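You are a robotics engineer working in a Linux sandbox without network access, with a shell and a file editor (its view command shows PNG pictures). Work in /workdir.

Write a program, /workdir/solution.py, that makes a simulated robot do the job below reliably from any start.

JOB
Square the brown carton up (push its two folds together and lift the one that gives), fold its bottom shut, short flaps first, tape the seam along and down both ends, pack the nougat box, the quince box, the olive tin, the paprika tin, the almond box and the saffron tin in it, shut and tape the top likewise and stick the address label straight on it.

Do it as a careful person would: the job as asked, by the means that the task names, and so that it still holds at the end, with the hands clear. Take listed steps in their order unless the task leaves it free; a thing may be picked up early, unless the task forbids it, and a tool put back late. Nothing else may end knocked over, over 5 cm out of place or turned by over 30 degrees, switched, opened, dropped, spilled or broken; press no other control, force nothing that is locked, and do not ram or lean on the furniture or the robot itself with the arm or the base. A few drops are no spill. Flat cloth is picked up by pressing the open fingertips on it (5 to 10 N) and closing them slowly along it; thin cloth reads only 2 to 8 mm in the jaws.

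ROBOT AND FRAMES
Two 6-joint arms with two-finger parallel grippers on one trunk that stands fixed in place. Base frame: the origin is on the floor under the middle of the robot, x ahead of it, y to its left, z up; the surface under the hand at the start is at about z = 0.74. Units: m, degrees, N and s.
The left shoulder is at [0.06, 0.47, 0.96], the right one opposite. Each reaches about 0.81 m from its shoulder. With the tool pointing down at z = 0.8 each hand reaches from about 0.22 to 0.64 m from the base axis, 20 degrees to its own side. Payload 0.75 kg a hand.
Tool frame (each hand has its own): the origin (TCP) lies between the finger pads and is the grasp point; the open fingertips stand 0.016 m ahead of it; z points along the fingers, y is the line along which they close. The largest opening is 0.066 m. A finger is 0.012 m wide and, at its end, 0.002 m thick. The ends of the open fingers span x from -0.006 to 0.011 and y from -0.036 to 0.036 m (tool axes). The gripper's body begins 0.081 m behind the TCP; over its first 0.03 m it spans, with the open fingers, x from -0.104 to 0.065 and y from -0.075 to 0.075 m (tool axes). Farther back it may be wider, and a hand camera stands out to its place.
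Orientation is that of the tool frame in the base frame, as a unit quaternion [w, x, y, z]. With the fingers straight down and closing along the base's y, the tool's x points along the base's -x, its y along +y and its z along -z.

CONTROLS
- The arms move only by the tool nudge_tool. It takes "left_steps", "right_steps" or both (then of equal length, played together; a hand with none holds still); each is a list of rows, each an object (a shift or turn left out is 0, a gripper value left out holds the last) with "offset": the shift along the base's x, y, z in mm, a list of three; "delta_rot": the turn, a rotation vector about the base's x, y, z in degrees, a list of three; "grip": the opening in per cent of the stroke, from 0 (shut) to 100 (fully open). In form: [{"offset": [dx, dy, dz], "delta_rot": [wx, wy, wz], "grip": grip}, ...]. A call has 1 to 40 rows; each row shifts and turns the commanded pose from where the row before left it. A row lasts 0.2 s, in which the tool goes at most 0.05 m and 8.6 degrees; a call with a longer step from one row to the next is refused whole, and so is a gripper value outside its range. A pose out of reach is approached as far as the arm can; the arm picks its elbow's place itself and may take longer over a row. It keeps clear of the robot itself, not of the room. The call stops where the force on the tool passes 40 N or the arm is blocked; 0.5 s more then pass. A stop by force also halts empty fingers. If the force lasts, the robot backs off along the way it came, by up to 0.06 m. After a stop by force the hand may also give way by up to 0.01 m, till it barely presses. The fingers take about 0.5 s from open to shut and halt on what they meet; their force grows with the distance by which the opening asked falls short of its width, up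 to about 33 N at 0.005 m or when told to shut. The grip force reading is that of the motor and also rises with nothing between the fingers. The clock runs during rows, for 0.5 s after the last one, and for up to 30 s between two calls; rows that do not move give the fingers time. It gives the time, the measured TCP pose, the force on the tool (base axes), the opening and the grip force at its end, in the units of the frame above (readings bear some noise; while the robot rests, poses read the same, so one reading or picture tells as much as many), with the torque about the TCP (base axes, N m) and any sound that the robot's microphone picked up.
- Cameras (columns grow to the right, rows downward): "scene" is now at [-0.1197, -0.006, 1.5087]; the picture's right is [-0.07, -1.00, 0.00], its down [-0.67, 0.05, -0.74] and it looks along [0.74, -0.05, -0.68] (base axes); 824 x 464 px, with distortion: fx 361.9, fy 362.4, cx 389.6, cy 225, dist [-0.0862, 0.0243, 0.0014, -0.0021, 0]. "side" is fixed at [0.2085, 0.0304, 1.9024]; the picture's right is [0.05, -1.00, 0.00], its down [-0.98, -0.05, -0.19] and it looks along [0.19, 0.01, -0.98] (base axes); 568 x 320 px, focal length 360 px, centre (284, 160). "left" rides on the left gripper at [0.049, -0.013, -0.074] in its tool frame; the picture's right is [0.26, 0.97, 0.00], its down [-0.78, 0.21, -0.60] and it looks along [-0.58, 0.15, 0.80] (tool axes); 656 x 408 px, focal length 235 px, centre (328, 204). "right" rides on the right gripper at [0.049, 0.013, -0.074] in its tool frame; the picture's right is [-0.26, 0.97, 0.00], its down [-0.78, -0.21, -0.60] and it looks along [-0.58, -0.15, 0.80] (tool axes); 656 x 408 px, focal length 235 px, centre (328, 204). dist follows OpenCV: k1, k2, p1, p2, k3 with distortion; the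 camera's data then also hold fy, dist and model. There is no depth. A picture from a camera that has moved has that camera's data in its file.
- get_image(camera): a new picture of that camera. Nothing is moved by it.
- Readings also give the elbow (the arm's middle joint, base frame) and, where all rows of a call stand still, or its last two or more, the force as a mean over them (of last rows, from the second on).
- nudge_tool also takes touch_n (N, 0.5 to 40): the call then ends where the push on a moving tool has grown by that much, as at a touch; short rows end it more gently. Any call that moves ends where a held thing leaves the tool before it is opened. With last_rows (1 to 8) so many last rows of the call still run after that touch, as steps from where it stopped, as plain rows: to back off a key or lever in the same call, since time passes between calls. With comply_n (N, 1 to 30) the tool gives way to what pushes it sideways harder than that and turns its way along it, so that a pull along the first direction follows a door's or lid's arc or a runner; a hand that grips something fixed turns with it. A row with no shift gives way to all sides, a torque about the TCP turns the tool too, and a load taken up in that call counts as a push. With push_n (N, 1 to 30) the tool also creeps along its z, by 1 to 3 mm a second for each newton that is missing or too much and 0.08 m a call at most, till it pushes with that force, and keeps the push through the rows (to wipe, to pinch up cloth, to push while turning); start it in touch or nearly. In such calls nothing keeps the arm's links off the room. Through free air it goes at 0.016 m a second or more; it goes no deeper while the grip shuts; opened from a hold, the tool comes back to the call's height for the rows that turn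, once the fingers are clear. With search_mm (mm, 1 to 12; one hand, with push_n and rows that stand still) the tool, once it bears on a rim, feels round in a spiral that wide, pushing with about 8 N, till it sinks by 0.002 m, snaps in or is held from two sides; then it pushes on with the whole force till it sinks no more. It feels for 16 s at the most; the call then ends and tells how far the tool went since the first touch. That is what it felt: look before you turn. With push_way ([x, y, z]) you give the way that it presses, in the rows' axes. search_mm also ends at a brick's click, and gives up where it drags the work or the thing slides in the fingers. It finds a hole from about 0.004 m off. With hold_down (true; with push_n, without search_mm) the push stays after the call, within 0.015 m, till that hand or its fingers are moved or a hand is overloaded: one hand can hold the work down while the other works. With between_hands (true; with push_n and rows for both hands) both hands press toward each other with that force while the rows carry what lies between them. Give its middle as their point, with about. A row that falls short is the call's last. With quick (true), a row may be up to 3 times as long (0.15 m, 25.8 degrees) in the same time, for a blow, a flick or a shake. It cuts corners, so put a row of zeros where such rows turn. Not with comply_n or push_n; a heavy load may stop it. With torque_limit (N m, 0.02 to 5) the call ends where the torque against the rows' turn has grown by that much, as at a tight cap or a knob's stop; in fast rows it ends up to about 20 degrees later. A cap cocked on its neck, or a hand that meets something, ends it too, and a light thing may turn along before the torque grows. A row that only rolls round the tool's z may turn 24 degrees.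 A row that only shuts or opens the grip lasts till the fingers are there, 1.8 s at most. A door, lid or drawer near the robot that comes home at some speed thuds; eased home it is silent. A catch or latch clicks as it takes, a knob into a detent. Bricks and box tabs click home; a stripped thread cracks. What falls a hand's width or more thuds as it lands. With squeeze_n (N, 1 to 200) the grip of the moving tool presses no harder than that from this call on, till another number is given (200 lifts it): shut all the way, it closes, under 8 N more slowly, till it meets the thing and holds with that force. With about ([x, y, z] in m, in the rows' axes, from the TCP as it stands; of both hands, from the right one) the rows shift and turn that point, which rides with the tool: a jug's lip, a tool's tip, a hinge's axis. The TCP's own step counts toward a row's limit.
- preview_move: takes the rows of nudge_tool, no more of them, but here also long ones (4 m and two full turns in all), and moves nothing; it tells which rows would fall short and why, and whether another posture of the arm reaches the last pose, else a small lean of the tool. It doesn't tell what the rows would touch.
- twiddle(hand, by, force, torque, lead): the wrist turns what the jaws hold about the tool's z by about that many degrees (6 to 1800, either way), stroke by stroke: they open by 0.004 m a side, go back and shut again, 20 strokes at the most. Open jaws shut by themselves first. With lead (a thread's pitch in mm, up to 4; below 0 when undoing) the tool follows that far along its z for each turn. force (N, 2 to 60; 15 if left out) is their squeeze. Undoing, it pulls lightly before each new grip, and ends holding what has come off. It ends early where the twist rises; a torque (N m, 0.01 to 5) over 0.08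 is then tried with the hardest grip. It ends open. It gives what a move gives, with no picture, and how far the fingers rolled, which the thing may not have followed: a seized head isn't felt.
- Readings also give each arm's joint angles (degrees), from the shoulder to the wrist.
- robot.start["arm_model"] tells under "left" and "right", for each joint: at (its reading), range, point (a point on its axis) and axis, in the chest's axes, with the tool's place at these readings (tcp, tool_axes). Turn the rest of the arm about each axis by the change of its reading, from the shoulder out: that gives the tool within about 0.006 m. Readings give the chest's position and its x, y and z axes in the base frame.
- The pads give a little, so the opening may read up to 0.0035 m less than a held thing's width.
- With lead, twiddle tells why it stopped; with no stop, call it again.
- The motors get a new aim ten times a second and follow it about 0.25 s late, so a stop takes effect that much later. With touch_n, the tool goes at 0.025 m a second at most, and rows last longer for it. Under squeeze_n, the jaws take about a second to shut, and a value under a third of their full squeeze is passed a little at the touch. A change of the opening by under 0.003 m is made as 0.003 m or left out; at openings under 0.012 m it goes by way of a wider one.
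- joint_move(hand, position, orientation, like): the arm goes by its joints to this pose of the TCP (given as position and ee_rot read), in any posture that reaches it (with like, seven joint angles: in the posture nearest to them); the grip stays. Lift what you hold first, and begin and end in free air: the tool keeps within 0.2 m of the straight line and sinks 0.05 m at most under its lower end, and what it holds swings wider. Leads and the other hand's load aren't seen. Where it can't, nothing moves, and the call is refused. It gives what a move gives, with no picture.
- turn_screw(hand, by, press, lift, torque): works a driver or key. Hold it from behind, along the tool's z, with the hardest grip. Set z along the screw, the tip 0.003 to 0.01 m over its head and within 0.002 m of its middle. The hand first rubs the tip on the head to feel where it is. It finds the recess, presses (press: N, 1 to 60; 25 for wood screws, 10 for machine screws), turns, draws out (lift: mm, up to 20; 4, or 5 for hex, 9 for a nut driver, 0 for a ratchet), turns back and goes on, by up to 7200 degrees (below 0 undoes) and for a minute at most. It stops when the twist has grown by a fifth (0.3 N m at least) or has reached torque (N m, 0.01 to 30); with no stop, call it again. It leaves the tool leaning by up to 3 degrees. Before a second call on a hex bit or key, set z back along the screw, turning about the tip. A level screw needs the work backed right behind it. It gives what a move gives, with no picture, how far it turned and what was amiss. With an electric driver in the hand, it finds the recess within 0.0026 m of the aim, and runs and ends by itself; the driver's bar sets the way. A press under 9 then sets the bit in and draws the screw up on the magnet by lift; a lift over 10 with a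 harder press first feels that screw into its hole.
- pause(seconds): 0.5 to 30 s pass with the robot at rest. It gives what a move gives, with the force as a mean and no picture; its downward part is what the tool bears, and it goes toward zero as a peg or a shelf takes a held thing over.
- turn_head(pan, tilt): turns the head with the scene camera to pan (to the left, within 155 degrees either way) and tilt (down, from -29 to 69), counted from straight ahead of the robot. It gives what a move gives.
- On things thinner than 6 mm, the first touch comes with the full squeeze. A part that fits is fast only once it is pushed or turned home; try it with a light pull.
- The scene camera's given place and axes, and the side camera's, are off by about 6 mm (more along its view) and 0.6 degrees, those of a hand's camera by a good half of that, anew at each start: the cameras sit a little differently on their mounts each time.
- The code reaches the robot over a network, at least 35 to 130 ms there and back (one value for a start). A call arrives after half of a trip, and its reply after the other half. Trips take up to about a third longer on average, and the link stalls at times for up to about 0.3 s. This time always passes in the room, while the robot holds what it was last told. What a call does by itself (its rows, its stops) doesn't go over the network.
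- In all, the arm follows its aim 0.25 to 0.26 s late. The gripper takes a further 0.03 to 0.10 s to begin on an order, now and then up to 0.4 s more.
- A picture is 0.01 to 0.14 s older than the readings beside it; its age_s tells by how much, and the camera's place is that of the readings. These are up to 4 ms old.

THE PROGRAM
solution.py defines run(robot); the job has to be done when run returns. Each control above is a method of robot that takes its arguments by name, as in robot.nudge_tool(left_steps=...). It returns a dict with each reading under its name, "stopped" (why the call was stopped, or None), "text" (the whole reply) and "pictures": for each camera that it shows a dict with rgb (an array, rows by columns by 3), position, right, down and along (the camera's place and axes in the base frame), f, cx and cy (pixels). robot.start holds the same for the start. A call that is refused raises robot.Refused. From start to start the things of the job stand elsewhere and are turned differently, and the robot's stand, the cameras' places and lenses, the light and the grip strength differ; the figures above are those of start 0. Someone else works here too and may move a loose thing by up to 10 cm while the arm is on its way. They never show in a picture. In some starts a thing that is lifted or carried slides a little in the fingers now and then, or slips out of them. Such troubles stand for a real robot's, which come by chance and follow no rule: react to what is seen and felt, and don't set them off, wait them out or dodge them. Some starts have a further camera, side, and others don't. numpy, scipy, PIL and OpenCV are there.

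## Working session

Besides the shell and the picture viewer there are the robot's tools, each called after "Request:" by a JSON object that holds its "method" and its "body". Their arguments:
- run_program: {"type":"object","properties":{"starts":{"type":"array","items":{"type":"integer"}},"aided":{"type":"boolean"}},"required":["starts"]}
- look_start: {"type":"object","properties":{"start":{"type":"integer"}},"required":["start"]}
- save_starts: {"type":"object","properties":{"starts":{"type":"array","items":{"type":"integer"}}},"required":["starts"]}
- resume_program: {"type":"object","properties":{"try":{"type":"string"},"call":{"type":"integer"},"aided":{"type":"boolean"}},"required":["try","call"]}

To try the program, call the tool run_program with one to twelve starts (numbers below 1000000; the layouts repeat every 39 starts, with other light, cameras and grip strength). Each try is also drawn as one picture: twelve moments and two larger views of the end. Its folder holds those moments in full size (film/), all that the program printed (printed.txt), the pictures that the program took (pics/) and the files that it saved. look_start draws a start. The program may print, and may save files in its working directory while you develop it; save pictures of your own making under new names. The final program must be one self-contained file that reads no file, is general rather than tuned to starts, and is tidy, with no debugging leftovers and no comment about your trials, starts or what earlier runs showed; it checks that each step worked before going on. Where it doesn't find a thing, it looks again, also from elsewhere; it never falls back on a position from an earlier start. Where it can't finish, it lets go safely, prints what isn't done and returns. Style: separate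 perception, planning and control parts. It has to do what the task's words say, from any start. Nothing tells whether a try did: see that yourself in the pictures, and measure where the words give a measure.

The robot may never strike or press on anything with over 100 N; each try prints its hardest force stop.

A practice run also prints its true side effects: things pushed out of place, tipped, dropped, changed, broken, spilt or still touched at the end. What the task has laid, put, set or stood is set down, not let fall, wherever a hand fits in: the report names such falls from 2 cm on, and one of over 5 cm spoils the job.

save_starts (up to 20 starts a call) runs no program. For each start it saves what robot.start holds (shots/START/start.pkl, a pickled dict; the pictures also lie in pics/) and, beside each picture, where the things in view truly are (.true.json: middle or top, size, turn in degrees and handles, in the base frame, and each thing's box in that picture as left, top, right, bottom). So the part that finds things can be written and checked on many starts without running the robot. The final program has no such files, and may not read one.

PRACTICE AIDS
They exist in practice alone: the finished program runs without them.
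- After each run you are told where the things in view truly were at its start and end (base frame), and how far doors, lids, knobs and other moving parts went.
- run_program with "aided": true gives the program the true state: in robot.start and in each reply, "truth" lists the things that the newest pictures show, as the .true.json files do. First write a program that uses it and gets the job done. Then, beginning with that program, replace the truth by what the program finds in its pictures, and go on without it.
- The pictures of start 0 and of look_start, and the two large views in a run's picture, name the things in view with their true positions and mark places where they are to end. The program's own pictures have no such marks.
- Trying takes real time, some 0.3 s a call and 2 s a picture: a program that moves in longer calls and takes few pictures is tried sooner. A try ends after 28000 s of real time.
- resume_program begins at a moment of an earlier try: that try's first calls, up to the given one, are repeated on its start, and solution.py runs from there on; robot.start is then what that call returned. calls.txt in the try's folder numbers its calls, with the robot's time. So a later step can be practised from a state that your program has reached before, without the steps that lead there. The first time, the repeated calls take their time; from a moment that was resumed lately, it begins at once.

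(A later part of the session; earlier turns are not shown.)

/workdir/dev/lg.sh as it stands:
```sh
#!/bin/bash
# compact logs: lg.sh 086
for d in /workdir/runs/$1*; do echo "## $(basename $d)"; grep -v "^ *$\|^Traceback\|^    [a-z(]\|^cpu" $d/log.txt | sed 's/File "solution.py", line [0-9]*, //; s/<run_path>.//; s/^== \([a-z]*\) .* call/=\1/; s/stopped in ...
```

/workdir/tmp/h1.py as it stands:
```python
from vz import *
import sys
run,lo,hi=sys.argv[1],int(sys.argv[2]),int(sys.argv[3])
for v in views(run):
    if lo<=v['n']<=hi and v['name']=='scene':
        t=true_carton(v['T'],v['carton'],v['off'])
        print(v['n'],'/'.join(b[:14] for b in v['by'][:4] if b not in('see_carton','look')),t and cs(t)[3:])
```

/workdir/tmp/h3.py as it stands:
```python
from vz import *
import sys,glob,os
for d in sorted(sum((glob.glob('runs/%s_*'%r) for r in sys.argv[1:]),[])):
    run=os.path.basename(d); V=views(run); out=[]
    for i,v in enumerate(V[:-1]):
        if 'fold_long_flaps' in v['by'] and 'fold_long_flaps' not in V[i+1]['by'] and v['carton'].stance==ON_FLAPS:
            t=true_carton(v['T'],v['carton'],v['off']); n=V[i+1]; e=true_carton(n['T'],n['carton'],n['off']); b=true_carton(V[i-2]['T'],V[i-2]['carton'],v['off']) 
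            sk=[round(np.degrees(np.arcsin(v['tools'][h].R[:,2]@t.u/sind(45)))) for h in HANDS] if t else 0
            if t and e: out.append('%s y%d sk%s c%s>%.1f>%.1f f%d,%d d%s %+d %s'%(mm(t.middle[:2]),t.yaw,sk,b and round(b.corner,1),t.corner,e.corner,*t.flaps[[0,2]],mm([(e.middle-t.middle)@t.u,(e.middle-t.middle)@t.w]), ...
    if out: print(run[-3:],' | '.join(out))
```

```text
truly, at the start (base frame, m): brown carton middle [0.439, 0.079, 0.742], turned -80.0 degrees; nougat box middle [0.552, 0.312, 0.762], turned -96.0 degrees; brown carton inside top [0.398, 0.071, 0.813], turned -80.0 degrees; quince box middle [0.479, 0.373, 0.767], turned -96.0 degrees; olive tin middle [0.467, 0.269, 0.765], turned -96.0 degrees; paprika tin middle [0.4, 0.392, 0.77], turned -96.0 degrees; almond box middle [0.388, 0.278, 0.768], turned -96.0 degrees; saffron tin middle [0.33, 0.342, 0.762], turned -96.0 degrees; address label middle [0.473, -0.434, 0.815], turned -95.0 degrees; goods board middle [0.453, 0.323, 0.745], turned -96.0 degrees; brown carton front bottom flap middle [0.357, 0.064, 0.742], turned to 0.0 degrees (shut 90.0, open 0.0); brown carton back bottom flap middle [0.382, -0.074, 0.751], turned to 0.0 degrees (shut 90.0, open 0.0); brown carton left bottom flap middle [0.354, 0.099, 0.748], turned to 0.0 degrees (shut 90.0, open 0.0); brown carton back wall middle [0.464, -0.059, 0.751], turned to 178.0 degrees (shut 90.0, open 0.0); brown carton left wall middle [0.433, 0.113, 0.748], turned to 2.0 degrees (shut 90.0, open 0.0); brown carton left top flap middle [0.512, 0.128, 0.748], turned to 0.0 degrees (shut 90.0, open 0.0)
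truly, at the end (base frame, m): brown carton middle [0.35, 0.036, 0.79], turned 29.0 degrees; nougat box middle [0.437, -0.002, 0.759], turned 117.0 degrees; quince box middle [0.403, -0.052, 0.76], turned 105.0 degrees; olive tin middle [0.318, -0.035, 0.762], turned 117.0 degrees; paprika tin middle [0.371, 0.006, 0.763], turned -63.0 degrees; almond box middle [0.397, -0.05, 0.795], turned 118.0 degrees; saffron tin middle [0.368, 0.003, 0.795], turned 119.0 degrees; address label middle [0.403, -0.059, 0.84], turned -62.0 degrees; label feeder middle [0.511, -0.438, 0.777], turned -95.0 degrees; goods board middle [0.453, 0.323, 0.745], turned -96.0 degrees; green tape gun middle [0.461, -0.254, 0.769], turned -1.0 degrees
truly, parts that move: brown carton front bottom flap turns from 90 (shut) to 0 (open) degrees: 0 at the start, -1.4 to 90.4 on the way, 90 at the end; brown carton back bottom flap turns from 90 (shut) to 0 (open) degrees: 0 at the start, -9.7 to 90.4 on the way, 90 at the end; brown carton left bottom flap turns from 90 (shut) to 0 (open) degrees: 0 at the start, 0 to 140.9 on the way, 89.7 at the end; brown carton back wall turns from 90 (shut) to 0 (open) degrees: 178 at the start, 45 to 178 on the way, 90.7 at the end; brown carton left wall turns from 90 (shut) to 0 (open) degrees: 2 at the start, 2 to 135 on the way, 89.3 at the end; brown carton left top flap turns from 90 (shut) to 0 (open) degrees: 0 at the start, -3.1 to 139 on the way, 93.6 at the end; brown carton front top flap turns from 90 (shut) to 0 (open) degrees: 0 at the start, -126 to 90.8 on the way, 90.6 at the end; brown carton back top flap turns from 90 (shut) to 0 (open) degrees: 0 at the start, -125.6 to 90.7 on the way, 90.6 at the end

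start 168: the program ran to its end; ended at 1120 s after 555 calls; force stops 0; side effects: none; picture: runs/109_start168/film.png
truly, at the start (base frame, m): brown carton middle [0.462, 0.034, 0.742], turned -123.0 degrees; nougat box middle [0.47, 0.331, 0.762], turned 88.0 degrees; brown carton inside top [0.427, 0.057, 0.813], turned -123.0 degrees; quince box middle [0.548, 0.276, 0.767], turned 88.0 degrees; olive tin middle [0.552, 0.38, 0.765], turned 88.0 degrees; paprika tin middle [0.628, 0.262, 0.77], turned 88.0 degrees; almond box middle [0.632, 0.376, 0.768], turned 88.0 degrees; saffron tin middle [0.694, 0.317, 0.762], turned 88.0 degrees; address label middle [0.45, -0.517, 0.815], turned -68.0 degrees; brown carton back bottom flap middle [0.315, -0.037, 0.751], turned to 0.0 degrees (shut 90.0, open 0.0); brown carton back wall middle [0.386, -0.083, 0.751], turned to 178.0 degrees (shut 90.0, open 0.0); brown carton front bottom flap middle [0.392, 0.08, 0.742], turned to 0.0 degrees (shut 90.0, open 0.0); brown carton left bottom flap middle [0.414, 0.107, 0.748], turned to 0.0 degrees (shut 90.0, open 0.0); brown carton back top flap middle [0.456, -0.129, 0.751], turned to 0.0 degrees (shut 90.0, open 0.0); brown carton left wall middle [0.481, 0.064, 0.748], turned to 2.0 degrees (shut 90.0, open 0.0); brown carton front top flap middle [0.532, -0.011, 0.742], turned to 0.0 degrees (shut 90.0, open 0.0)
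truly, at the end (base frame, m): brown carton middle [0.324, 0.032, 0.79], turned 31.0 degrees; nougat box middle [0.413, -0.006, 0.759], turned 119.0 degrees; quince box middle [0.373, -0.058, 0.76], turned -70.0 degrees; olive tin middle [0.301, -0.046, 0.762], turned 123.0 degrees; paprika tin middle [0.344, 0.002, 0.763], turned 120.0 degrees; almond box middle [0.375, -0.057, 0.795], turned 122.0 degrees; saffron tin middle [0.341, 0.0, 0.795], turned 118.0 degrees; address label middle [0.383, -0.06, 0.84], turned -60.0 degrees; label feeder middle [0.485, -0.503, 0.777], turned -68.0 degrees; green tape gun middle [0.455, -0.314, 0.769], turned 4.0 degrees; goods board middle [0.57, 0.327, 0.745], turned 88.0 degrees
truly, parts that move: brown carton back bottom flap turns from 90 (shut) to 0 (open) degrees: 0 at the start, -10.4 to 90.4 on the way, 90 at the end; brown carton back wall turns from 90 (shut) to 0 (open) degrees: 178 at the start, 45 to 178 on the way, 90.6 at the end; brown carton front bottom flap turns from 90 (shut) to 0 (open) degrees: 0 at the start, -1.6 to 90.4 on the way, 90 at the end; brown carton left bottom flap turns from 90 (shut) to 0 (open) degrees: 0 at the start, 0 to 137.8 on the way, 89.7 at the end; brown carton back top flap turns from 90 (shut) to 0 (open) degrees: 0 at the start, -126.7 to 90.8 on the way, 90.7 at the end; brown carton left wall turns from 90 (shut) to 0 (open) degrees: 2 at the start, 2 to 135 on the way, 89.4 at the end; brown carton front top flap turns from 90 (shut) to 0 (open) degrees: 0 at the start, -125.3 to 90.7 on the way, 90.6 at the end; brown carton left top flap turns from 90 (shut) to 0 (open) degrees: 0 at the start, -1.7 to 138.9 on the way, 94.3 at the end

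start 170: the program ran to its end; ended at 773 s after 384 calls; force stops 0; side effects: none; picture: runs/109_start170/film.png
truly, at the start (base frame, m): brown carton middle [0.46, 0.067, 0.742], turned -98.0 degrees; nougat box middle [0.54, 0.489, 0.762], turned -28.0 degrees; brown carton inside top [0.418, 0.073, 0.813], turned -98.0 degrees; quince box middle [0.456, 0.443, 0.767], turned -28.0 degrees; olive tin middle [0.547, 0.394, 0.765], turned -28.0 degrees; paprika tin middle [0.409, 0.378, 0.77], turned -28.0 degrees; almond box middle [0.509, 0.324, 0.768], turned -28.0 degrees; saffron tin middle [0.429, 0.294, 0.762], turned -28.0 degrees; address label middle [0.517, -0.44, 0.815], turned -121.0 degrees; brown carton back bottom flap middle [0.358, -0.06, 0.751], turned to 0.0 degrees (shut 90.0, open 0.0); brown carton front bottom flap middle [0.377, 0.078, 0.742], turned to 0.0 degrees (shut 90.0, open 0.0); goods board middle [0.492, 0.401, 0.745], turned -28.0 degrees; brown carton left bottom flap middle [0.385, 0.113, 0.748], turned to 0.0 degrees (shut 90.0, open 0.0); brown carton back wall middle [0.441, -0.071, 0.751], turned to 178.0 degrees (shut 90.0, open 0.0); brown carton left wall middle [0.465, 0.102, 0.748], turned to 2.0 degrees (shut 90.0, open 0.0); brown carton back top flap middle [0.524, -0.083, 0.751], turned to 0.0 degrees (shut 90.0, open 0.0)
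truly, at the end (base frame, m): brown carton middle [0.324, -0.006, 0.859], turned -83.0 degrees; nougat box middle [0.54, 0.489, 0.762], turned -28.0 degrees; brown carton inside top [0.395, 0.003, 0.901], turned -83.0 degrees; quince box middle [0.456, 0.443, 0.767], turned -28.0 degrees; olive tin middle [0.547, 0.394, 0.765], turned -28.0 degrees; paprika tin middle [0.409, 0.378, 0.77], turned -28.0 degrees; almond box middle [0.509, 0.324, 0.768], turned -28.0 degrees; saffron tin middle [0.429, 0.294, 0.762], turned -28.0 degrees; address label middle [0.517, -0.44, 0.815], turned -121.0 degrees; label feeder middle [0.55, -0.459, 0.777], turned -121.0 degrees; goods board middle [0.492, 0.401, 0.745], turned -28.0 degrees; brown carton left wall middle [0.382, 0.109, 0.859], turned to 89.7 degrees (shut 90.0, open 0.0); brown carton right wall middle [0.409, -0.103, 0.859], turned to 89.7 degrees (shut 90.0, open 0.0); green tape gun middle [0.543, -0.257, 0.769], turned 17.0 degrees; brown carton left bottom flap middle [0.386, 0.073, 0.905], turned to 86.9 degrees (shut 90.0, open 0.0); brown carton right bottom flap middle [0.404, -0.068, 0.905], turned to 86.6 degrees (shut 90.0, open 0.0)
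truly, parts that move: brown carton back bottom flap turns from 90 (shut) to 0 (open) degrees: 0 at the start, -10.2 to 6.4 on the way, 4.2 at the end; brown carton front bottom flap turns from 90 (shut) to 0 (open) degrees: 0 at the start, -1.8 to 87.2 on the way, 50.4 at the end; brown carton left bottom flap turns from 90 (shut) to 0 (open) degrees: 0 at the start, 0 to 142.2 on the way, 86.9 at the end; brown carton back wall turns from 90 (shut) to 0 (open) degrees: 178 at the start, 45 to 178 on the way, 90.3 at the end; brown carton left wall turns from 90 (shut) to 0 (open) degrees: 2 at the start, 2 to 135 on the way, 89.7 at the end; brown carton back top flap turns from 90 (shut) to 0 (open) degrees: 0 at the start, -0.6 to 1.8 on the way, 0.7 at the end; brown carton left top flap turns from 90 (shut) to 0 (open) degrees: 0 at the start, 0 to 0 on the way, 0 at the end; brown carton front top flap turns from 90 (shut) to 0 (open) degrees: 0 at the start, 0 to 3 on the way, 3 at the end

start 171: the program ran to its end; ended at 449 s after 203 calls; force stops 0; side effects: none; picture: runs/109_start171/film.png
truly, at the start (base frame, m): brown carton middle [0.382, 0.17, 0.742], turned -70.0 degrees; nougat box middle [0.626, 0.5, 0.762], turned -95.0 degrees; brown carton inside top [0.343, 0.156, 0.813], turned -70.0 degrees; quince box middle [0.552, 0.559, 0.767], turned -95.0 degrees; olive tin middle [0.542, 0.455, 0.765], turned -95.0 degrees; paprika tin middle [0.473, 0.576, 0.77], turned -95.0 degrees; almond box middle [0.462, 0.463, 0.768], turned -95.0 degrees; saffron tin middle [0.404, 0.526, 0.762], turned -95.0 degrees; address label middle [0.452, -0.326, 0.815], turned -112.0 degrees; brown carton back bottom flap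 middle [0.351, 0.01, 0.751], turned to 0.0 degrees (shut 90.0, open 0.0); brown carton front bottom flap middle [0.304, 0.142, 0.742], turned to 0.0 degrees (shut 90.0, open 0.0); brown carton left bottom flap middle [0.295, 0.176, 0.748], turned to 0.0 degrees (shut 90.0, open 0.0); brown carton back wall middle [0.43, 0.038, 0.751], turned to 178.0 degrees (shut 90.0, open 0.0); brown carton left wall middle [0.371, 0.203, 0.748], turned to 2.0 degrees (shut 90.0, open 0.0); brown carton back top flap middle [0.509, 0.067, 0.751], turned to 0.0 degrees (shut 90.0, open 0.0); green tape gun middle [0.423, -0.158, 0.769], turned 2.0 degrees
truly, at the end (base frame, m): brown carton middle [0.336, 0.035, 0.859], turned -151.0 degrees; nougat box middle [0.626, 0.5, 0.762], turned -95.0 degrees; brown carton inside top [0.371, -0.028, 0.901], turned -151.0 degrees; quince box middle [0.552, 0.559, 0.767], turned -95.0 degrees; olive tin middle [0.542, 0.455, 0.765], turned -95.0 degrees; paprika tin middle [0.473, 0.576, 0.77], turned -95.0 degrees; almond box middle [0.462, 0.463, 0.768], turned -95.0 degrees; saffron tin middle [0.404, 0.526, 0.762], turned -95.0 degrees; address label middle [0.452, -0.326, 0.815], turned -112.0 degrees; label feeder middle [0.487, -0.34, 0.777], turned -112.0 degrees; goods board middle [0.527, 0.509, 0.745], turned -95.0 degrees; brown carton back bottom flap middle [0.39, -0.067, 0.929], turned to 53.2 degrees (shut 90.0, open 0.0); green tape gun middle [0.417, -0.184, 0.769], turned 28.0 degrees; brown carton back wall middle [0.404, -0.092, 0.859], turned to 91.4 degrees (shut 90.0, open 0.0); brown carton right bottom flap middle [0.309, -0.064, 0.905], turned to 87.9 degrees (shut 90.0, open 0.0); brown carton right wall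 middle [0.277, -0.081, 0.859], turned to 88.6 degrees (shut 90.0, open 0.0)
truly, parts that move: brown carton back bottom flap turns from 90 (shut) to 0 (open) degrees: 0 at the start, -8.7 to 90.4 on the way, 53.2 at the end; brown carton front bottom flap turns from 90 (shut) to 0 (open) degrees: 0 at the start, -1.4 to 90.3 on the way, 53.1 at the end; brown carton left bottom flap turns from 90 (shut) to 0 (open) degrees: 0 at the start, 0 to 139 on the way, 87.9 at the end; brown carton back wall turns from 90 (shut) to 0 (open) degrees: 178 at the start, 45 to 178 on the way, 91.4 at the end; brown carton left wall turns from 90 (shut) to 0 (open) degrees: 2 at the start, 2 to 135 on the way, 88.7 at the end; brown carton back top flap turns from 90 (shut) to 0 (open) degrees: 0 at the start, -1.2 to 0.1 on the way, -1.1 at the end; brown carton left top flap turns from 90 (shut) to 0 (open) degrees: 0 at the start, 0 to 0 on the way, 0 at the end; brown carton front top flap turns from 90 (shut) to 0 (open) degrees: 0 at the start, 0 to 1.5 on the way, 1.5 at the end

start 173: the program ran to its end; ended at 1112 s after 573 calls; force stops 0; side effects: none; picture: runs/109_start173/film.png
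truly, at the start (base frame, m): brown carton middle [0.406, 0.068, 0.742], turned -90.0 degrees; nougat box middle [0.415, 0.449, 0.762], turned 79.0 degrees; brown carton inside top [0.363, 0.068, 0.813], turned -90.0 degrees; quince box middle [0.484, 0.383, 0.767], turned 79.0 degrees; olive tin middle [0.503, 0.485, 0.765], turned 79.0 degrees; paprika tin middle [0.56, 0.358, 0.77], turned 79.0 degrees; almond box middle [0.582, 0.469, 0.768], turned 79.0 degrees; saffron tin middle [0.634, 0.401, 0.762], turned 79.0 degrees; address label middle [0.437, -0.415, 0.815], turned -90.0 degrees; brown carton back bottom flap middle [0.322, -0.072, 0.751], turned to 0.0 degrees (shut 90.0, open 0.0); brown carton back wall middle [0.405, -0.072, 0.751], turned to 178.0 degrees (shut 90.0, open 0.0); brown carton front bottom flap middle [0.322, 0.068, 0.742], turned to 0.0 degrees (shut 90.0, open 0.0); brown carton left bottom flap middle [0.326, 0.103, 0.748], turned to 0.0 degrees (shut 90.0, open 0.0); brown carton back top flap middle [0.489, -0.072, 0.751], turned to 0.0 degrees (shut 90.0, open 0.0); brown carton left wall middle [0.406, 0.103, 0.748], turned to 2.0 degrees (shut 90.0, open 0.0); goods board middle [0.513, 0.43, 0.745], turned 79.0 degrees
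truly, at the end (base frame, m): brown carton middle [0.313, 0.045, 0.79], turned 35.0 degrees; nougat box middle [0.408, 0.015, 0.759], turned -55.0 degrees; brown carton inside top [0.355, -0.014, 0.748], turned 35.0 degrees; quince box middle [0.376, -0.038, 0.76], turned 113.0 degrees; olive tin middle [0.292, -0.031, 0.762], turned -54.0 degrees; paprika tin middle [0.334, 0.016, 0.763], turned -53.0 degrees; almond box middle [0.371, -0.037, 0.795], turned -55.0 degrees; saffron tin middle [0.332, 0.016, 0.795], turned -53.0 degrees; address label middle [0.379, -0.041, 0.84], turned -55.0 degrees; label feeder middle [0.475, -0.415, 0.777], turned -90.0 degrees; goods board middle [0.513, 0.43, 0.745], turned 79.0 degrees; green tape gun middle [0.436, -0.264, 0.769], turned -1.0 degrees
truly, parts that move: brown carton back bottom flap turns from 90 (shut) to 0 (open) degrees: 0 at the start, -10 to 90.5 on the way, 90 at the end; brown carton back wall turns from 90 (shut) to 0 (open) degrees: 178 at the start, 45 to 178 on the way, 90 at the end; brown carton front bottom flap turns from 90 (shut) to 0 (open) degrees: 0 at the start, -1.5 to 90.5 on the way, 90 at the end; brown carton left bottom flap turns from 90 (shut) to 0 (open) degrees: 0 at the start, 0 to 139.1 on the way, 89.7 at the end; brown carton back top flap turns from 90 (shut) to 0 (open) degrees: 0 at the start, -126.1 to 90.8 on the way, 90.7 at the end; brown carton left wall turns from 90 (shut) to 0 (open) degrees: 2 at the start, 2 to 135 on the way, 90 at the end; brown carton front top flap turns from 90 (shut) to 0 (open) degrees: 0 at the start, -121.7 to 90.8 on the way, 90.7 at the end; brown carton left top flap turns from 90 (shut) to 0 (open) degrees: 0 at the start, -2.4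 to 139.4 on the way, 94.8 at the end

start 174: the program ran to its end; ended at 1170 s after 604 calls; force stops 1, the hardest at 40 N; side effects: none; picture: runs/109_start174/film.png
truly, at the start (base frame, m): nougat box middle [0.538, 0.22, 0.762], turned 164.0 degrees; brown carton inside top [0.43, -0.01, 0.813], turned -111.0 degrees; quince box middle [0.61, 0.283, 0.767], turned 164.0 degrees; olive tin middle [0.51, 0.311, 0.765], turned 164.0 degrees; paprika tin middle [0.641, 0.357, 0.77], turned 164.0 degrees; almond box middle [0.531, 0.388, 0.768], turned 164.0 degrees; saffron tin middle [0.604, 0.434, 0.762], turned 164.0 degrees; address label middle [0.479, -0.486, 0.815], turned -103.0 degrees; brown carton back bottom flap middle [0.341, -0.126, 0.751], turned to 0.0 degrees (shut 90.0, open 0.0); brown carton front bottom flap middle [0.391, 0.005, 0.742], turned to 0.0 degrees (shut 90.0, open 0.0); brown carton left bottom flap middle [0.407, 0.036, 0.748], turned to 0.0 degrees (shut 90.0, open 0.0); brown carton back wall middle [0.419, -0.156, 0.751], turned to 178.0 degrees (shut 90.0, open 0.0); brown carton left wall middle [0.482, 0.007, 0.748], turned to 2.0 degrees (shut 90.0, open 0.0); brown carton back top flap middle [0.497, -0.186, 0.751], turned to 0.0 degrees (shut 90.0, open 0.0); brown carton front top flap middle [0.547, -0.056, 0.742], turned to 0.0 degrees (shut 90.0, open 0.0); brown carton left top flap middle [0.556, -0.021, 0.748], turned to 0.0 degrees (shut 90.0, open 0.0)
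truly, at the end (base frame, m): brown carton middle [0.346, 0.015, 0.79], turned 29.0 degrees; nougat box middle [0.44, -0.021, 0.759], turned 119.0 degrees; brown carton inside top [0.381, -0.047, 0.748], turned 29.0 degrees; quince box middle [0.378, -0.086, 0.769], turned 100.0 degrees; olive tin middle [0.321, -0.059, 0.762], turned -57.0 degrees; paprika tin middle [0.363, -0.017, 0.763], turned 119.0 degrees; almond box middle [0.418, -0.067, 0.783], turned 104.0 degrees; saffron tin middle [0.368, -0.015, 0.795], turned 120.0 degrees; address label middle [0.399, -0.076, 0.84], turned -63.0 degrees; label feeder middle [0.516, -0.495, 0.777], turned -103.0 degrees; goods board middle [0.565, 0.316, 0.745], turned 164.0 degrees; green tape gun middle [0.555, -0.299, 0.769], turned 8.0 degrees
truly, parts that move: brown carton back bottom flap turns from 90 (shut) to 0 (open) degrees: 0 at the start, -9.2 to 90.4 on the way, 90 at the end; brown carton front bottom flap turns from 90 (shut) to 0 (open) degrees: 0 at the start, -0.1 to 90.4 on the way, 90 at the end; brown carton left bottom flap turns from 90 (shut) to 0 (open) degrees: 0 at the start, 0 to 141.7 on the way, 89.7 at the end; brown carton back wall turns from 90 (shut) to 0 (open) degrees: 178 at the start, 45 to 178 on the way, 91 at the end; brown carton left wall turns from 90 (shut) to 0 (open) degrees: 2 at the start, 2 to 135 on the way, 89 at the end; brown carton back top flap turns from 90 (shut) to 0 (open) degrees: 0 at the start, -125.8 to 90.9 on the way, 90.3 at the end; brown carton front top flap turns from 90 (shut) to 0 (open) degrees: 0 at the start, -121.8 to 90.7 on the way, 90.3 at the end; brown carton left top flap turns from 90 (shut) to 0 (open) degrees: 0 at the start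, -1.4 to 136.6 on the way, 90 at the end

start 175: the program ran to its end; ended at 1137 s after 575 calls; force stops 0; side effects: none; picture: runs/109_start175/film.png
truly, at the start (base frame, m): brown carton middle [0.456, 0.076, 0.742], turned -95.0 degrees; nougat box middle [0.66, 0.345, 0.762], turned -144.0 degrees; brown carton inside top [0.414, 0.08, 0.813], turned -95.0 degrees; quince box middle [0.655, 0.44, 0.767], turned -144.0 degrees; olive tin middle [0.571, 0.379, 0.765], turned -144.0 degrees; paprika tin middle [0.616, 0.511, 0.77], turned -144.0 degrees; almond box middle [0.524, 0.444, 0.768], turned -144.0 degrees; saffron tin middle [0.532, 0.529, 0.762], turned -144.0 degrees; address label middle [0.514, -0.417, 0.815], turned -103.0 degrees; brown carton back bottom flap middle [0.361, -0.056, 0.751], turned to 0.0 degrees (shut 90.0, open 0.0); brown carton front bottom flap middle [0.372, 0.083, 0.742], turned to 0.0 degrees (shut 90.0, open 0.0); brown carton left bottom flap middle [0.379, 0.118, 0.748], turned to 0.0 degrees (shut 90.0, open 0.0); brown carton back wall middle [0.444, -0.063, 0.751], turned to 178.0 degrees (shut 90.0, open 0.0); goods board middle [0.601, 0.426, 0.745], turned -144.0 degrees; brown carton left wall middle [0.459, 0.111, 0.748], turned to 2.0 degrees (shut 90.0, open 0.0); brown carton back top flap middle [0.528, -0.07, 0.751], turned to 0.0 degrees (shut 90.0, open 0.0)
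truly, at the end (base frame, m): brown carton middle [0.313, 0.021, 0.79], turned 32.0 degrees; nougat box middle [0.402, -0.016, 0.759], turned 121.0 degrees; quince box middle [0.373, -0.063, 0.76], turned 112.0 degrees; olive tin middle [0.287, -0.053, 0.762], turned -61.0 degrees; paprika tin middle [0.332, -0.012, 0.763], turned 122.0 degrees; almond box middle [0.365, -0.067, 0.795], turned 121.0 degrees; saffron tin middle [0.333, -0.006, 0.795], turned -57.0 degrees; address label middle [0.371, -0.071, 0.84], turned -59.0 degrees; label feeder middle [0.551, -0.425, 0.777], turned -103.0 degrees; green tape gun middle [0.498, -0.254, 0.769], turned -2.0 degrees; goods board middle [0.601, 0.426, 0.745], turned -144.0 degrees
truly, parts that move: brown carton back bottom flap turns from 90 (shut) to 0 (open) degrees: 0 at the start, -8.6 to 90.4 on the way, 90 at the end; brown carton front bottom flap turns from 90 (shut) to 0 (open) degrees: 0 at the start, -3.7 to 90.4 on the way, 90 at the end; brown carton left bottom flap turns from 90 (shut) to 0 (open) degrees: 0 at the start, 0 to 141.8 on the way, 89.7 at the end; brown carton back wall turns from 90 (shut) to 0 (open) degrees: 178 at the start, 45 to 178 on the way, 90.7 at the end; brown carton left wall turns from 90 (shut) to 0 (open) degrees: 2 at the start, 2 to 135 on the way, 89.3 at the end; brown carton back top flap turns from 90 (shut) to 0 (open) degrees: 0 at the start, -124.5 to 90.6 on the way, 90.5 at the end; brown carton front top flap turns from 90 (shut) to 0 (open) degrees: 0 at the start, -121.9 to 90.6 on the way, 90.4 at the end; brown carton left top flap turns from 90 (shut) to 0 (open) degrees: 0 at the start, -1.5 to 139.3 on the way, 91.7 at the end

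start 177: the program ran to its end; ended at 973 s after 499 calls; force stops 0; side effects: none; picture: runs/109_start177/film.png
truly, at the start (base frame, m): brown carton middle [0.433, 0.027, 0.742], turned -82.0 degrees; nougat box middle [0.494, 0.258, 0.762], turned 168.0 degrees; brown carton inside top [0.391, 0.021, 0.813], turned -82.0 degrees; quince box middle [0.562, 0.325, 0.767], turned 168.0 degrees; olive tin middle [0.461, 0.347, 0.765], turned 168.0 degrees; paprika tin middle [0.589, 0.401, 0.77], turned 168.0 degrees; almond box middle [0.478, 0.425, 0.768], turned 168.0 degrees; saffron tin middle [0.547, 0.476, 0.762], turned 168.0 degrees; address label middle [0.419, -0.497, 0.815], turned -66.0 degrees; brown carton left bottom flap middle [0.349, 0.05, 0.748], turned to 0.0 degrees (shut 90.0, open 0.0); brown carton front bottom flap middle [0.35, 0.015, 0.742], turned to 0.0 degrees (shut 90.0, open 0.0); brown carton back bottom flap middle [0.371, -0.124, 0.751], turned to 0.0 degrees (shut 90.0, open 0.0); goods board middle [0.516, 0.356, 0.745], turned 168.0 degrees; brown carton left wall middle [0.428, 0.062, 0.748], turned to 2.0 degrees (shut 90.0, open 0.0); brown carton back wall middle [0.454, -0.111, 0.751], turned to 178.0 degrees (shut 90.0, open 0.0); brown carton left top flap middle [0.507, 0.073, 0.748], turned to 0.0 degrees (shut 90.0, open 0.0)
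truly, at the end (base frame, m): brown carton middle [0.325, 0.039, 0.79], turned 30.0 degrees; brown carton inside top [0.361, -0.023, 0.748], turned 30.0 degrees; quince box middle [0.376, -0.048, 0.76], turned 119.0 degrees; paprika tin middle [0.342, 0.008, 0.763], turned 120.0 degrees; almond box middle [0.375, -0.049, 0.795], turned 120.0 degrees; saffron tin middle [0.343, 0.006, 0.795], turned 122.0 degrees; address label middle [0.38, -0.054, 0.84], turned -60.0 degrees; label feeder middle [0.454, -0.482, 0.777], turned -66.0 degrees; green tape gun middle [0.49, -0.294, 0.769], turned 0.0 degrees; goods board middle [0.516, 0.356, 0.745], turned 168.0 degrees
truly, parts that move: brown carton left bottom flap turns from 90 (shut) to 0 (open) degrees: 0 at the start, 0 to 139.9 on the way, 89.7 at the end; brown carton front bottom flap turns from 90 (shut) to 0 (open) degrees: 0 at the start, -2.6 to 90.4 on the way, 90 at the end; brown carton back bottom flap turns from 90 (shut) to 0 (open) degrees: 0 at the start, -9.6 to 90.4 on the way, 90 at the end; brown carton left wall turns from 90 (shut) to 0 (open) degrees: 2 at the start, 2 to 135 on the way, 89.5 at the end; brown carton back wall turns from 90 (shut) to 0 (open) degrees: 178 at the start, 45 to 178 on the way, 90.5 at the end; brown carton left top flap turns from 90 (shut) to 0 (open) degrees: 0 at the start, -2.4 to 139.1 on the way, 94.3 at the end; brown carton front top flap turns from 90 (shut) to 0 (open) degrees: 0 at the start, -121.9 to 90.8 on the way, 90.6 at the end; brown carton back top flap turns from 90 (shut) to 0 (open) degrees: 0 at the start, -123.7 to 90.7 on the way, 90.6 at the end

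start 152: the program ran to its end; ended at 560 s after 279 calls; force stops 0; side effects: none; picture: runs/109_start152/film.png
truly, at the start (base frame, m): brown carton middle [0.365, 0.212, 0.742], turned -77.0 degrees; nougat box middle [0.397, 0.609, 0.762], turned 4.0 degrees; brown carton inside top [0.324, 0.202, 0.813], turned -77.0 degrees; quince box middle [0.351, 0.526, 0.767], turned 4.0 degrees; olive tin middle [0.455, 0.533, 0.765], turned 4.0 degrees; paprika tin middle [0.346, 0.446, 0.77], turned 4.0 degrees; almond box middle [0.46, 0.453, 0.768], turned 4.0 degrees; saffron tin middle [0.407, 0.385, 0.762], turned 4.0 degrees; address label middle [0.431, -0.337, 0.815], turned -123.0 degrees; brown carton back bottom flap middle [0.316, 0.056, 0.751], turned to 0.0 degrees (shut 90.0, open 0.0); brown carton back wall middle [0.397, 0.076, 0.751], turned to 178.0 degrees (shut 90.0, open 0.0); brown carton front bottom flap middle [0.283, 0.192, 0.742], turned to 0.0 degrees (shut 90.0, open 0.0); brown carton left bottom flap middle [0.279, 0.227, 0.748], turned to 0.0 degrees (shut 90.0, open 0.0); brown carton back top flap middle [0.479, 0.095, 0.751], turned to 0.0 degrees (shut 90.0, open 0.0); green tape gun middle [0.426, -0.142, 0.769], turned -13.0 degrees; brown carton left wall middle [0.357, 0.246, 0.748], turned to 2.0 degrees (shut 90.0, open 0.0)
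truly, at the end (base frame, m): brown carton middle [0.351, 0.062, 0.859], turned -160.0 degrees; nougat box middle [0.397, 0.609, 0.762], turned 4.0 degrees; brown carton inside top [0.375, -0.005, 0.901], turned -160.0 degrees; quince box middle [0.351, 0.526, 0.767], turned 4.0 degrees; olive tin middle [0.455, 0.533, 0.765], turned 4.0 degrees; paprika tin middle [0.346, 0.446, 0.77], turned 4.0 degrees; almond box middle [0.46, 0.453, 0.768], turned 4.0 degrees; saffron tin middle [0.407, 0.385, 0.762], turned 4.0 degrees; address label middle [0.431, -0.337, 0.815], turned -123.0 degrees; goods board middle [0.404, 0.51, 0.745], turned 4.0 degrees; label feeder middle [0.463, -0.358, 0.777], turned -123.0 degrees; green tape gun middle [0.431, -0.171, 0.769], turned 13.0 degrees
truly, parts that move: brown carton back bottom flap turns from 90 (shut) to 0 (open) degrees: 0 at the start, -9.5 to 90.3 on the way, 53.2 at the end; brown carton back wall turns from 90 (shut) to 0 (open) degrees: 178 at the start, 45 to 178 on the way, 92.8 at the end; brown carton front bottom flap turns from 90 (shut) to 0 (open) degrees: 0 at the start, -3.7 to 90.3 on the way, 53.2 at the end; brown carton left bottom flap turns from 90 (shut) to 0 (open) degrees: 0 at the start, 0 to 140.6 on the way, 88.7 at the end; brown carton back top flap turns from 90 (shut) to 0 (open) degrees: 0 at the start, 0 to 0.2 on the way, 0.2 at the end; brown carton left wall turns from 90 (shut) to 0 (open) degrees: 2 at the start, 2 to 135 on the way, 87.2 at the end; brown carton left top flap turns from 90 (shut) to 0 (open) degrees: 0 at the start, 0 to 0 on the way, -0 at the end; brown carton front top flap turns from 90 (shut) to 0 (open) degrees: 0 at the start, 0 to 1.2 on the way,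 0.3 at the end
```

```bash
cd /workdir && dev/lg.sh 109 165 | grep -v "^flat\|taped True\|  far 9:[0-9.]* w\|  lying .* d \[" | cut -c1-165
```

```text
## 109_start152
=finding 0 t0 
=squaring 77 t145 
  POP 42 -181/6 178/8; -170/6 171/11; -170/6 170/20; -170/6 170/33; -170/6 169/44; -169/6 168/57; -168/6 165/71; -159/7 155/89;
=standing 109 t216 =folding 118 t238 =taping 260 t525 
  in run
  in tape
  in ready_gun
  in approach
Failure: the right hand has no room to work

## 109_start158
=finding 0 t0 
=squaring 70 t157 
  POP FAILED 0 -0.0015 ly [477, -35] y-87 c2.0  -> ly [480, -38] y-87 c2.0  -180/6 180/9; -173/8 171/9; -168/10 170/19; -168/10 169/29; -167/11 166/44; -145/15 134/1
  lying 97 ? ly [482, -49] y-86 c2.3 
  lay_ready 111 ly [480, -30] y-91 c2.0  d [-1, 0] 0.1 1.3
  POP 48 -181/5 180/5; -171/7 172/5; -171/7 171/16; -171/7 169/28; -170/7 166/42; -169/7 162/55; -167/8 159/67;
  lying 156 ly [477, -53] y-71 c48.2  ODD !!VISION ly [484, -56] y-77 c24.2 
  lay_ready 163 ly [474, -61] y-91 c7.7  !!VISION ly [457, -58] y-91 c19.3 
  line_up 166 ly [474, -61] y-91 c7.7  d [-2, 0] 0.1 2.2
  POP 49 -181/5 177/7; -174/6 169/7; -173/6 169/18; -172/6 167/32; -171/7 165/45; -171/7 160/58; -170/7 154/73;
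  lying 204 ly [470, -55] y-71 c48.8  ODD !!VISION ly [474, -58] y-78 c25.4 
=standing 226 t520 =folding 235 t542 =taping 375 t832 
   far 9:3.4 12:4.3 w22.6
=turning 446 t943 =packing 477 t1032 
  !520 t1117 send  left hand out of reach, approached as far as the arm can  [0.6, -0.8, -0.3] [0.1, 0.6, 0.4]
  dropped 545 olive tin True [66, 44, 30] [304, 215, 765] true ([307, 210, 765], 0)
=folding 605 t1270 =taping 650 t1389 
   far 9:3.4 13:3.7 15:3.7 w22.6
  pin 681 up [362, -39] y35 c90.4 [90, 90, 90, 41] !!VISION up [362, -39] y35 c90.1 [90, 91, 90, 89]
  !702 t1472 send  3 (right hand): the force on the tool passed its limit at 48  [1.4, -0.4, 0.2] [-0.1, 0.2, 1.8]
  !704 t1474 send  5 (right hand): the force on the tool passed its limit at 46  [0.7, -0.8, 0.1] [-2.8, 0.5, 2.8]
  green tape gun 713 !!VISION [38, -28, -59] -9 tilt 29
  green tape gun 717 !!VISION [38, -28, -59] -9 tilt 29
  green tape gun 721 !!VISION [39, -28, -59] -9 tilt 29
  in tape
  in see_carton
  in see_carton
  in seek
Failure: the carton is not to be seen

## 109_start161
=finding 0 t0 
=squaring 47 t101 
  POP 40 -184/6 177/8; -170/6 173/9; -169/6 173/20; -169/5 172/33; -170/6 171/46; -167/6 169/59; -161/6 165/73;
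=standing 78 t170 =folding 87 t190 
  span_long_flaps 129 on [318, -8] y51 c87.2 [89, 70, 122, -2] !!VISION on [330, -17] y20 c90.9 [90, 90, 90, 90]
  which 133 on [318, -8] y51 c87.5 [87, 0, 83, -2] !!VISION on [316, -8] y51 c88.5 [87, 36, 86, 0]
  in shift
  in follow
                                        {h: [push for _, push in s] for h, s in stops.items()}, **options))
  in move
  in joints_along
Failure: the left arm does not reach [ 0.4 -0.   1. ]

## 109_start166
=finding 0 t0 
=squaring 46 t93 
  lay_ready 53 ly [373, -48] y-92 c2.0  d [0, -1] 0.4 0.8
  POP FAILED 0 -0.0015 ly [362, -49] y-89 c1.4  -> ly [371, -33] y-87 c2.1  ODD -178/5 178/9; -171/8 173/9; -171/8 172/19; -170/8 172/32; -170/8 171/43; -170/8 170/5
  lying 83 ? ly [366, -35] y-89 c1.9 
  POP 44 -177/5 177/7; -171/6 173/7; -172/6 171/19; -172/7 171/31; -170/7 171/42; -170/7 169/55; -167/8 162/69;
=standing 105 t210 =folding 114 t231 =taping 156 t328 
   far 9:3.1 13:3.7 15:4.2 w22.1
=turning 218 t428 =packing 249 t509 =folding 356 t708 =taping 428 t909 
=sticking 488 t1008 == end call 526 t1079 
## 109_start167
=finding 0 t0 
=squaring 46 t97 
  lay_ready 53 ly [392, 5] y-97 c2.0  d [0, 0] -0.3 0.9
  POP 45 -177/5 177/9; -170/6 172/10; -171/6 171/20; -170/6 172/32; -171/6 170/44; -169/6 168/56; -166/7 161/72;
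=standing 76 t167 =folding 85 t188 =taping 156 t355 
=turning 220 t453 
  bring_to 231 ? on [399, 13] y33 c90.4 [90, 89, 90, 89]
=packing 250 t535 =folding 366 t748 
  which 380 ? up [398, 17] y32 c91.6 [84, -71, 83, -76]
  fold_short_flaps 381 ? up [398, 17] y32 c91.2 [85, -71, 84, -75]
  raise_long_flaps 393 ? up [398, 10] y35 c91.8 [84, 6, 83, 10]
  bring_to 409 ? up [383, -28] y28 c92.2 [84, 6, 83, 10]
=taping 423 t896 
   far 9:3.3 13:4.1 w21.9
  tape 482 ? up [383, -29] y29 c92.2 [90, 89, 90, 90]
=sticking 486 t1000 == end call 531 t1074 
## 109_start168
=finding 0 t0 
=squaring 46 t97 
  POP 42 -178/5 178/7; -170/6 174/8; -170/6 173/18; -169/6 173/30; -169/5 171/44; -166/6 169/56; -164/6 164/71;
=standing 77 t167 =folding 86 t188 =taping 177 t378 
   far 9:3.1 13:4.5 w21.8
=turning 241 t481 =packing 272 t564 =folding 390 t772 
  which 405 ? up [365, -27] y28 c91.0 [85, -72, 83, -73]
  fold_short_flaps 406 ? up [364, -27] y28 c91.0 [86, -72, 81, -73]
  which 421 ? up [363, -28] y28 c91.0 [85, -71, 82, -72]
  fold_short_flaps 422 ? up [363, -28] y28 c91.0 [86, -71, 81, -72]
  raise_long_flaps 434 ? up [358, -29] y31 c91.1 [86, 6, 80, 9]
=taping 450 t942 
   gun 467 al -134 sd 0 up 28 p 62 roll -1 yaw 6 | true al -137 sd -7 up 26 p 62 roll 1 yaw 5 shift [7, 1, -2] turn [ 0. -3. -1.] w21.8 
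   far 9:2.4 14:2.9 15:3.6 w21.8
  tape 511 ? up [359, -30] y31 c90.8 [90, 89, 90, 89]
=sticking 515 t1047 == end call 555 t1119 
## 109_start170
=finding 0 t0 
=squaring 47 t94 
  POP 43 -177/6 178/8; -169/6 173/10; -170/5 171/20; -169/5 171/32; -169/5 171/44; -168/5 170/55; -164/6 162/72;
=standing 76 t161 =folding 85 t182 
  span_long_flaps 140 on [312, 0] y53 c87.2 [89, 65, 96, 4] ODD !!VISION on [343, -11] y43 c91.6 [90, 90, 90, 90]
  which 144 on [336, 2] y52 c87.7 [88, 0, 84, 0] !!VISION on [335, 3] y52 c88.7 [88, 35, 86, 3]
  span_long_flaps 194 on [323, -16] y48 c87.2 [89, 67, 90, 4] !!VISION on [342, -33] y13 c90.6 [90, 90, 90, 90]
  which 198 on [332, -14] y48 c87.3 [88, 0, 87, 4] !!VISION on [330, -14] y47 c88.8 [87, 36, 85, 3]
  span_long_flaps 266 on [318, -13] y48 c87.1 [89, 74, 132, 4] ODD !!VISION on [343, -32] y38 c91.7 [90, 90, 90, 90]
  which 270 on [332, -14] y48 c87.4 [87, 0, 87, 4] !!VISION on [330, -14] y47 c89.1 [86, 36, 85, 3]
  shut_long_flaps 271 on [332, -14] y48 c87.4 [86, 36, 87, 4] !!VISION on [330, -14] y47 c88.3 [86, 48, 85, 6]
  span_long_flaps 335 on [318, -12] y48 c87.1 [89, 73, 130, 4] ODD !!VISION on [342, -32] y37 c91.2 [90, 90, 90, 90]
  which 339 on [331, -13] y48 c87.3 [86, 0, 87, 4] !!VISION on [328, -14] y48 c89.5 [86, 36, 85, 2]
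  shut_long_flaps 340 on [331, -13] y48 c87.3 [86, 36, 87, 4] !!VISION on [329, -13] y47 c88.2 [86, 50, 85, 6]
  in run
  in shut_bottom
  in shut_long_flaps
Failure: the long flaps do not shut

## 109_start171
=finding 0 t0 
=squaring 66 t139 
  POP 45 -179/5 175/10; -174/5 169/10; -174/5 168/22; -175/5 167/34; -173/6 167/45; -172/6 162/57; -170/6 154/75;
=standing 97 t208 =folding 106 t230 =taping 177 t398 
  in work
  in follow
                                        {h: [push for _, push in s] for h, s in stops.items()}, **options))
  in move
  in joints_along
Failure: the right arm does not reach [0.5 0.  1. ]

## 109_start173
=finding 0 t0 
=squaring 46 t92 
  POP 43 -176/5 177/8; -172/6 171/8; -172/6 171/19; -172/6 170/32; -171/6 169/44; -171/5 168/57; -168/7 159/72;
=standing 77 t159 =folding 86 t180 =taping 141 t302 
=turning 208 t405 
  bring_to 217 ? on [384, -3] y34 c91.4 [90, 89, 90, 89]
=packing 235 t484 
  !275 t557 send  5 (left hand): the held thing left the tool; the commanded p  [0.1, 0.4, -2.4] [-0.2, 0.4, 0.4]
  dropped 283 quince box True [66, 46, 34] [489, 383, 767] true ([487, 384, 767], 0)
  !324 t648 send  5 (left hand): the held thing left the tool; the commanded p  [0.0, 0.3, -0.3] [-1.0, 0.3, -0.3]
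  paprika tin 326 !!VISION [6, 6, 0] -2 tilt 0
  dropped 330 paprika tin True [50, 36, 40] [567, 355, 770] true ([565, 356, 770], 0)
  !355 t701 send  5 (left hand): the held thing left the tool; the commanded p  [-1.6, -0.2, -2.4] [0.0, 0.5, 0.6]
  almond box 359 !!VISION [11, 10, 0] 9 tilt 0
  dropped 363 almond box True [60, 40, 36] [583, 454, 768] true ([582, 455, 768], 0)
=folding 402 t785 =taping 463 t937 
   far 9:3.5 12:4.2 w21.8
=sticking 530 t1039 
  address label 536 !!VISION [-7, 0, 2] 0 tilt 0
== end call 573 t1112 
## 109_start174
=finding 0 t0 
=squaring 47 t100 
  POP 42 -178/5 177/8; -171/6 173/8; -171/6 171/19; -170/6 171/32; -170/6 170/43; -170/6 169/55; -166/7 163/70;
=standing 76 t166 =folding 85 t186 =taping 160 t353 
   far 9:3.2 13:4.8 w22.2
=turning 225 t449 =packing 254 t526 
  !325 t649 send  5 (left hand): the held thing left the tool; the commanded p  [-1.4, -0.5, 0.0] [0.3, 0.0, -0.3]
  dropped 331 paprika tin True [50, 36, 40] [648, 359, 770] true ([651, 359, 770], 0)
  saffron tin 367 !!VISION [1, 10, 0] 89 tilt 0
  saffron tin 371 !!VISION [-5, 5, 0] 4 tilt 0
  !377 t734 send  8 (left hand): the held thing left the tool; the commanded p  [-1.3, 0.4, -1.6] [0.1, -0.2, -0.3]
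  saffron tin 380 !!VISION [15, 6, -9] 3 tilt 90
  dropped 384 saffron tin True [34, 24, 42] [540, 286, 771] true ([540, 286, 771], 90)
  dropped 403 saffron tin True [42, 34, 24] [612, 429, 762] true ([614, 428, 762], 180)
=folding 422 t813 
  raise_long_flaps 449 up [377, -39] y33 c91.6 [85, 7, 83, 8] d [0, 1] -0.4 0.0
  !465 t927 send  3 (left hand): the force on the tool passed its limit at 40   [-2.1, 4.7, 6.0] [-0.9, -0.1, 1.5]
  span_long_flaps 467 up [386, -47] y36 c91.0 [90, 90, 90, 90] d [1, 0] -0.7 -0.4
  which 471 up [387, -49] y36 c91.0 [84, 0, 87, 40] !!VISION up [386, -49] y36 c91.5 [84, 37, 82, 38]
=taping 503 t1005 
   far 9:3.0 13:4.2 w21.9
=sticking 564 t1100 == end call 604 t1170 
## 109_start175
=finding 0 t0 
=squaring 48 t99 
  POP 42 -183/6 177/8; -171/5 173/8; -171/6 173/19; -171/6 172/32; -170/6 172/44; -170/6 171/54; -165/6 163/71;
=standing 79 t167 =folding 88 t188 =taping 219 t465 
   far 9:3.7 12:4.2 w22.3
=turning 278 t562 =packing 309 t643 =folding 428 t846 
  which 443 ? up [355, -42] y29 c91.5 [84, -69, 83, -74]
  fold_short_flaps 444 ? up [356, -42] y29 c91.3 [85, -69, 84, -73]
  raise_long_flaps 456 ? up [351, -43] y31 c91.7 [85, 5, 83, 9]
=taping 470 t962 
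   far 9:3.0 13:3.5 15:3.9 w22.1
  tape 532 ? up [355, -42] y32 c90.5 [90, 89, 90, 89]
=sticking 536 t1066 == end call 575 t1136 
## 109_start177
=finding 0 t0 
=squaring 47 t103 
  POP 44 -180/5 178/8; -173/6 170/9; -172/6 170/19; -172/6 169/30; -172/6 168/44; -172/6 167/56; -169/7 158/71;
=standing 78 t171 =folding 87 t193 =taping 130 t287 
   far 9:3.2 13:4.6 w22.4
=turning 191 t382 =packing 222 t464 
  olive tin 276 !!VISION [9, 2, 0] 9 tilt 0
  dropped 280 olive tin True [66, 44, 30] [486, 273, 765] true ([482, 273, 765], 0)
=folding 355 t692 =taping 400 t808 
=sticking 462 t906 
  address label 464 !!VISION [-9, 1, 1] -1 tilt 0
  address label 466 !!VISION [-9, 1, 2] -1 tilt 0
== end call 499 t973 
```

```bash
cd /workdir && export PYTHONPATH=dev:tmp:$PYTHONPATH OMP_NUM_THREADS=1 && python tmp/h3.py 109; python tmp/h1.py 109_start170 85 200; python tmp/h1.py 109_start161 87 135
```

```text
152 [368, 2] y22 sk[-1, 0] c87.7>87.6>87.2 f84,86 d[-2, 0] +0 
158 [353, -60] y33 sk[12, 0] c89.3>89.2>89.6 f84,86 d[0, 1] +0 
161 [360, -61] y34 sk[11, 1] c89.2>89.3>87.2 f86,82 d[-5, 68] +17 JAM
166 [353, -59] y32 sk[13, -1] c89.9>89.8>88.7 f84,83 d[-1, 3] +2 
167 [351, -59] y33 sk[11, 1] c90.6>90.1>88.8 f84,83 d[0, 3] +1 
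168 [351, -59] y31 sk[12, -1] c89.8>89.0>88.9 f83,85 d[0, 4] +0 
170 [353, -61] y33 sk[12, 0] c90.1>90.0>87.2 f85,83 d[-1, 73] +19 JAM | [364, -66] y32 sk[11, 1] c89.2>89.2>87.2 f86,84 d[-7, 64] +14 JAM | [363, -66] y32 sk[11, 1] c89.5>89.5>87.1 f86,86 d[-9, 69] +15 JAM | [362, -65] y32 sk[11, 1] c89.6>89.6>87.1 f87,86 d[-8, 68] +14 JAM
171 [366, -24] y28 sk[24, 0] c91.7>90.2>88.6 f83,86 d[-2, 3] +1 
173 [351, -62] y34 sk[11, 1] c91.7>90.1>90.1 f84,85 d[1, -2] +0 
174 [355, -57] y33 sk[11, 0] c89.7>89.6>89.1 f85,85 d[1, -3] +1 
175 [356, -62] y33 sk[12, 0] c89.8>89.6>89.1 f85,84 d[0, 4] +0 
177 [354, -61] y34 sk[11, 1] c89.3>89.1>89.4 f84,84 d[2, -2] +0 
85 see_which/see_which/stand_up/run [394, 1] y-90 c88.8 [0, -1, 0, 0]
90 line_up/true_up [393, 1] y-90 c88.8 [0, 0, 0, 0]
101 see_which/see_which/true_up/fold_short_fla [398, 1] y-86 c90.3 [0, 1, 0, 0]
104 line_up/fold_short_fla [397, 1] y-86 c90.3 [0, 0, 0, 0]
115 see_which/see_which/fold_short_fla/shut_bottom [397, 0] y-86 c90.1 [84, 3, 86, 0]
116 fold_short_fla/shut_bottom [397, 0] y-86 c90.1 [84, 3, 86, -2]
118 line_up/shift [397, 0] y94 c90.1 [86, 0, 84, 0]
126 bring_to/shut_long_flap [353, -60] y34 c90.0 [89, -3, 84, 0]
129 line_up/fold_long_flap [353, -61] y34 c90.0 [86, -1, 84, 0]
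140 span_long_flap/shut_long_flap [312, 0] y53 c87.2 [89, 65, 96, 4] ODD
144 see_which/see_which/shut_long_flap/shut_bottom [336, 2] y52 c87.7 [88, 90, 84, 90]
145 shut_long_flap/shut_bottom [336, 2] y52 c87.7 [88, 35, 84, 3]
147 line_up/shift [336, 2] y-128 c87.7 [84, 4, 88, 36]
155 bring_to/true_up [393, 1] y-90 c87.7 [84, 5, 88, 35]
160 line_up/true_up [392, 1] y-90 c87.7 [84, 3, 88, 36]
170 see_which/see_which/true_up/shut_long_flap [395, 1] y-87 c89.2 [84, 6, 86, 35]
172 line_up/shift [395, 1] y94 c89.2 [86, 36, 84, 3]
180 bring_to/shut_long_flap [364, -65] y33 c89.2 [88, 35, 84, 4]
183 line_up/fold_long_flap [364, -66] y33 c89.2 [86, 36, 84, 4]
194 span_long_flap/shut_long_flap [323, -16] y48 c87.2 [89, 67, 90, 4]
198 see_which/see_which/shut_long_flap/shut_bottom [332, -14] y48 c87.3 [90, 90, 87, 4]
199 shut_long_flap/shut_bottom [332, -14] y48 c87.3 [87, 36, 87, 4]
87 see_which/see_which/stand_up/run [390, 1] y-89 c89.5 [0, -1, 0, 0]
90 line_up/fold_short_fla [390, 1] y-89 c89.5 [0, 0, 0, 0]
102 see_which/see_which/fold_short_fla/shut_bottom [386, -1] y-89 c89.2 [83, 1, 87, -1]
103 fold_short_fla/shut_bottom [386, -1] y-89 c89.2 [83, 2, 87, -2]
105 line_up/shift [386, -1] y91 c89.2 [87, 0, 83, 1]
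113 bring_to/shut_long_flap [360, -61] y34 c89.3 [88, -3, 83, 1]
116 line_up/fold_long_flap [360, -61] y34 c89.3 [87, -1, 83, 1]
129 span_long_flap/shut_long_flap [318, -8] y51 c87.2 [89, 70, 122, -2]
133 see_which/see_which/shut_long_flap/shut_bottom [318, -8] y51 c87.5 [90, 90, 83, -2]
134 shut_long_flap/shut_bottom [318, -8] y51 c87.5 [87, 36, 83, -2]
```

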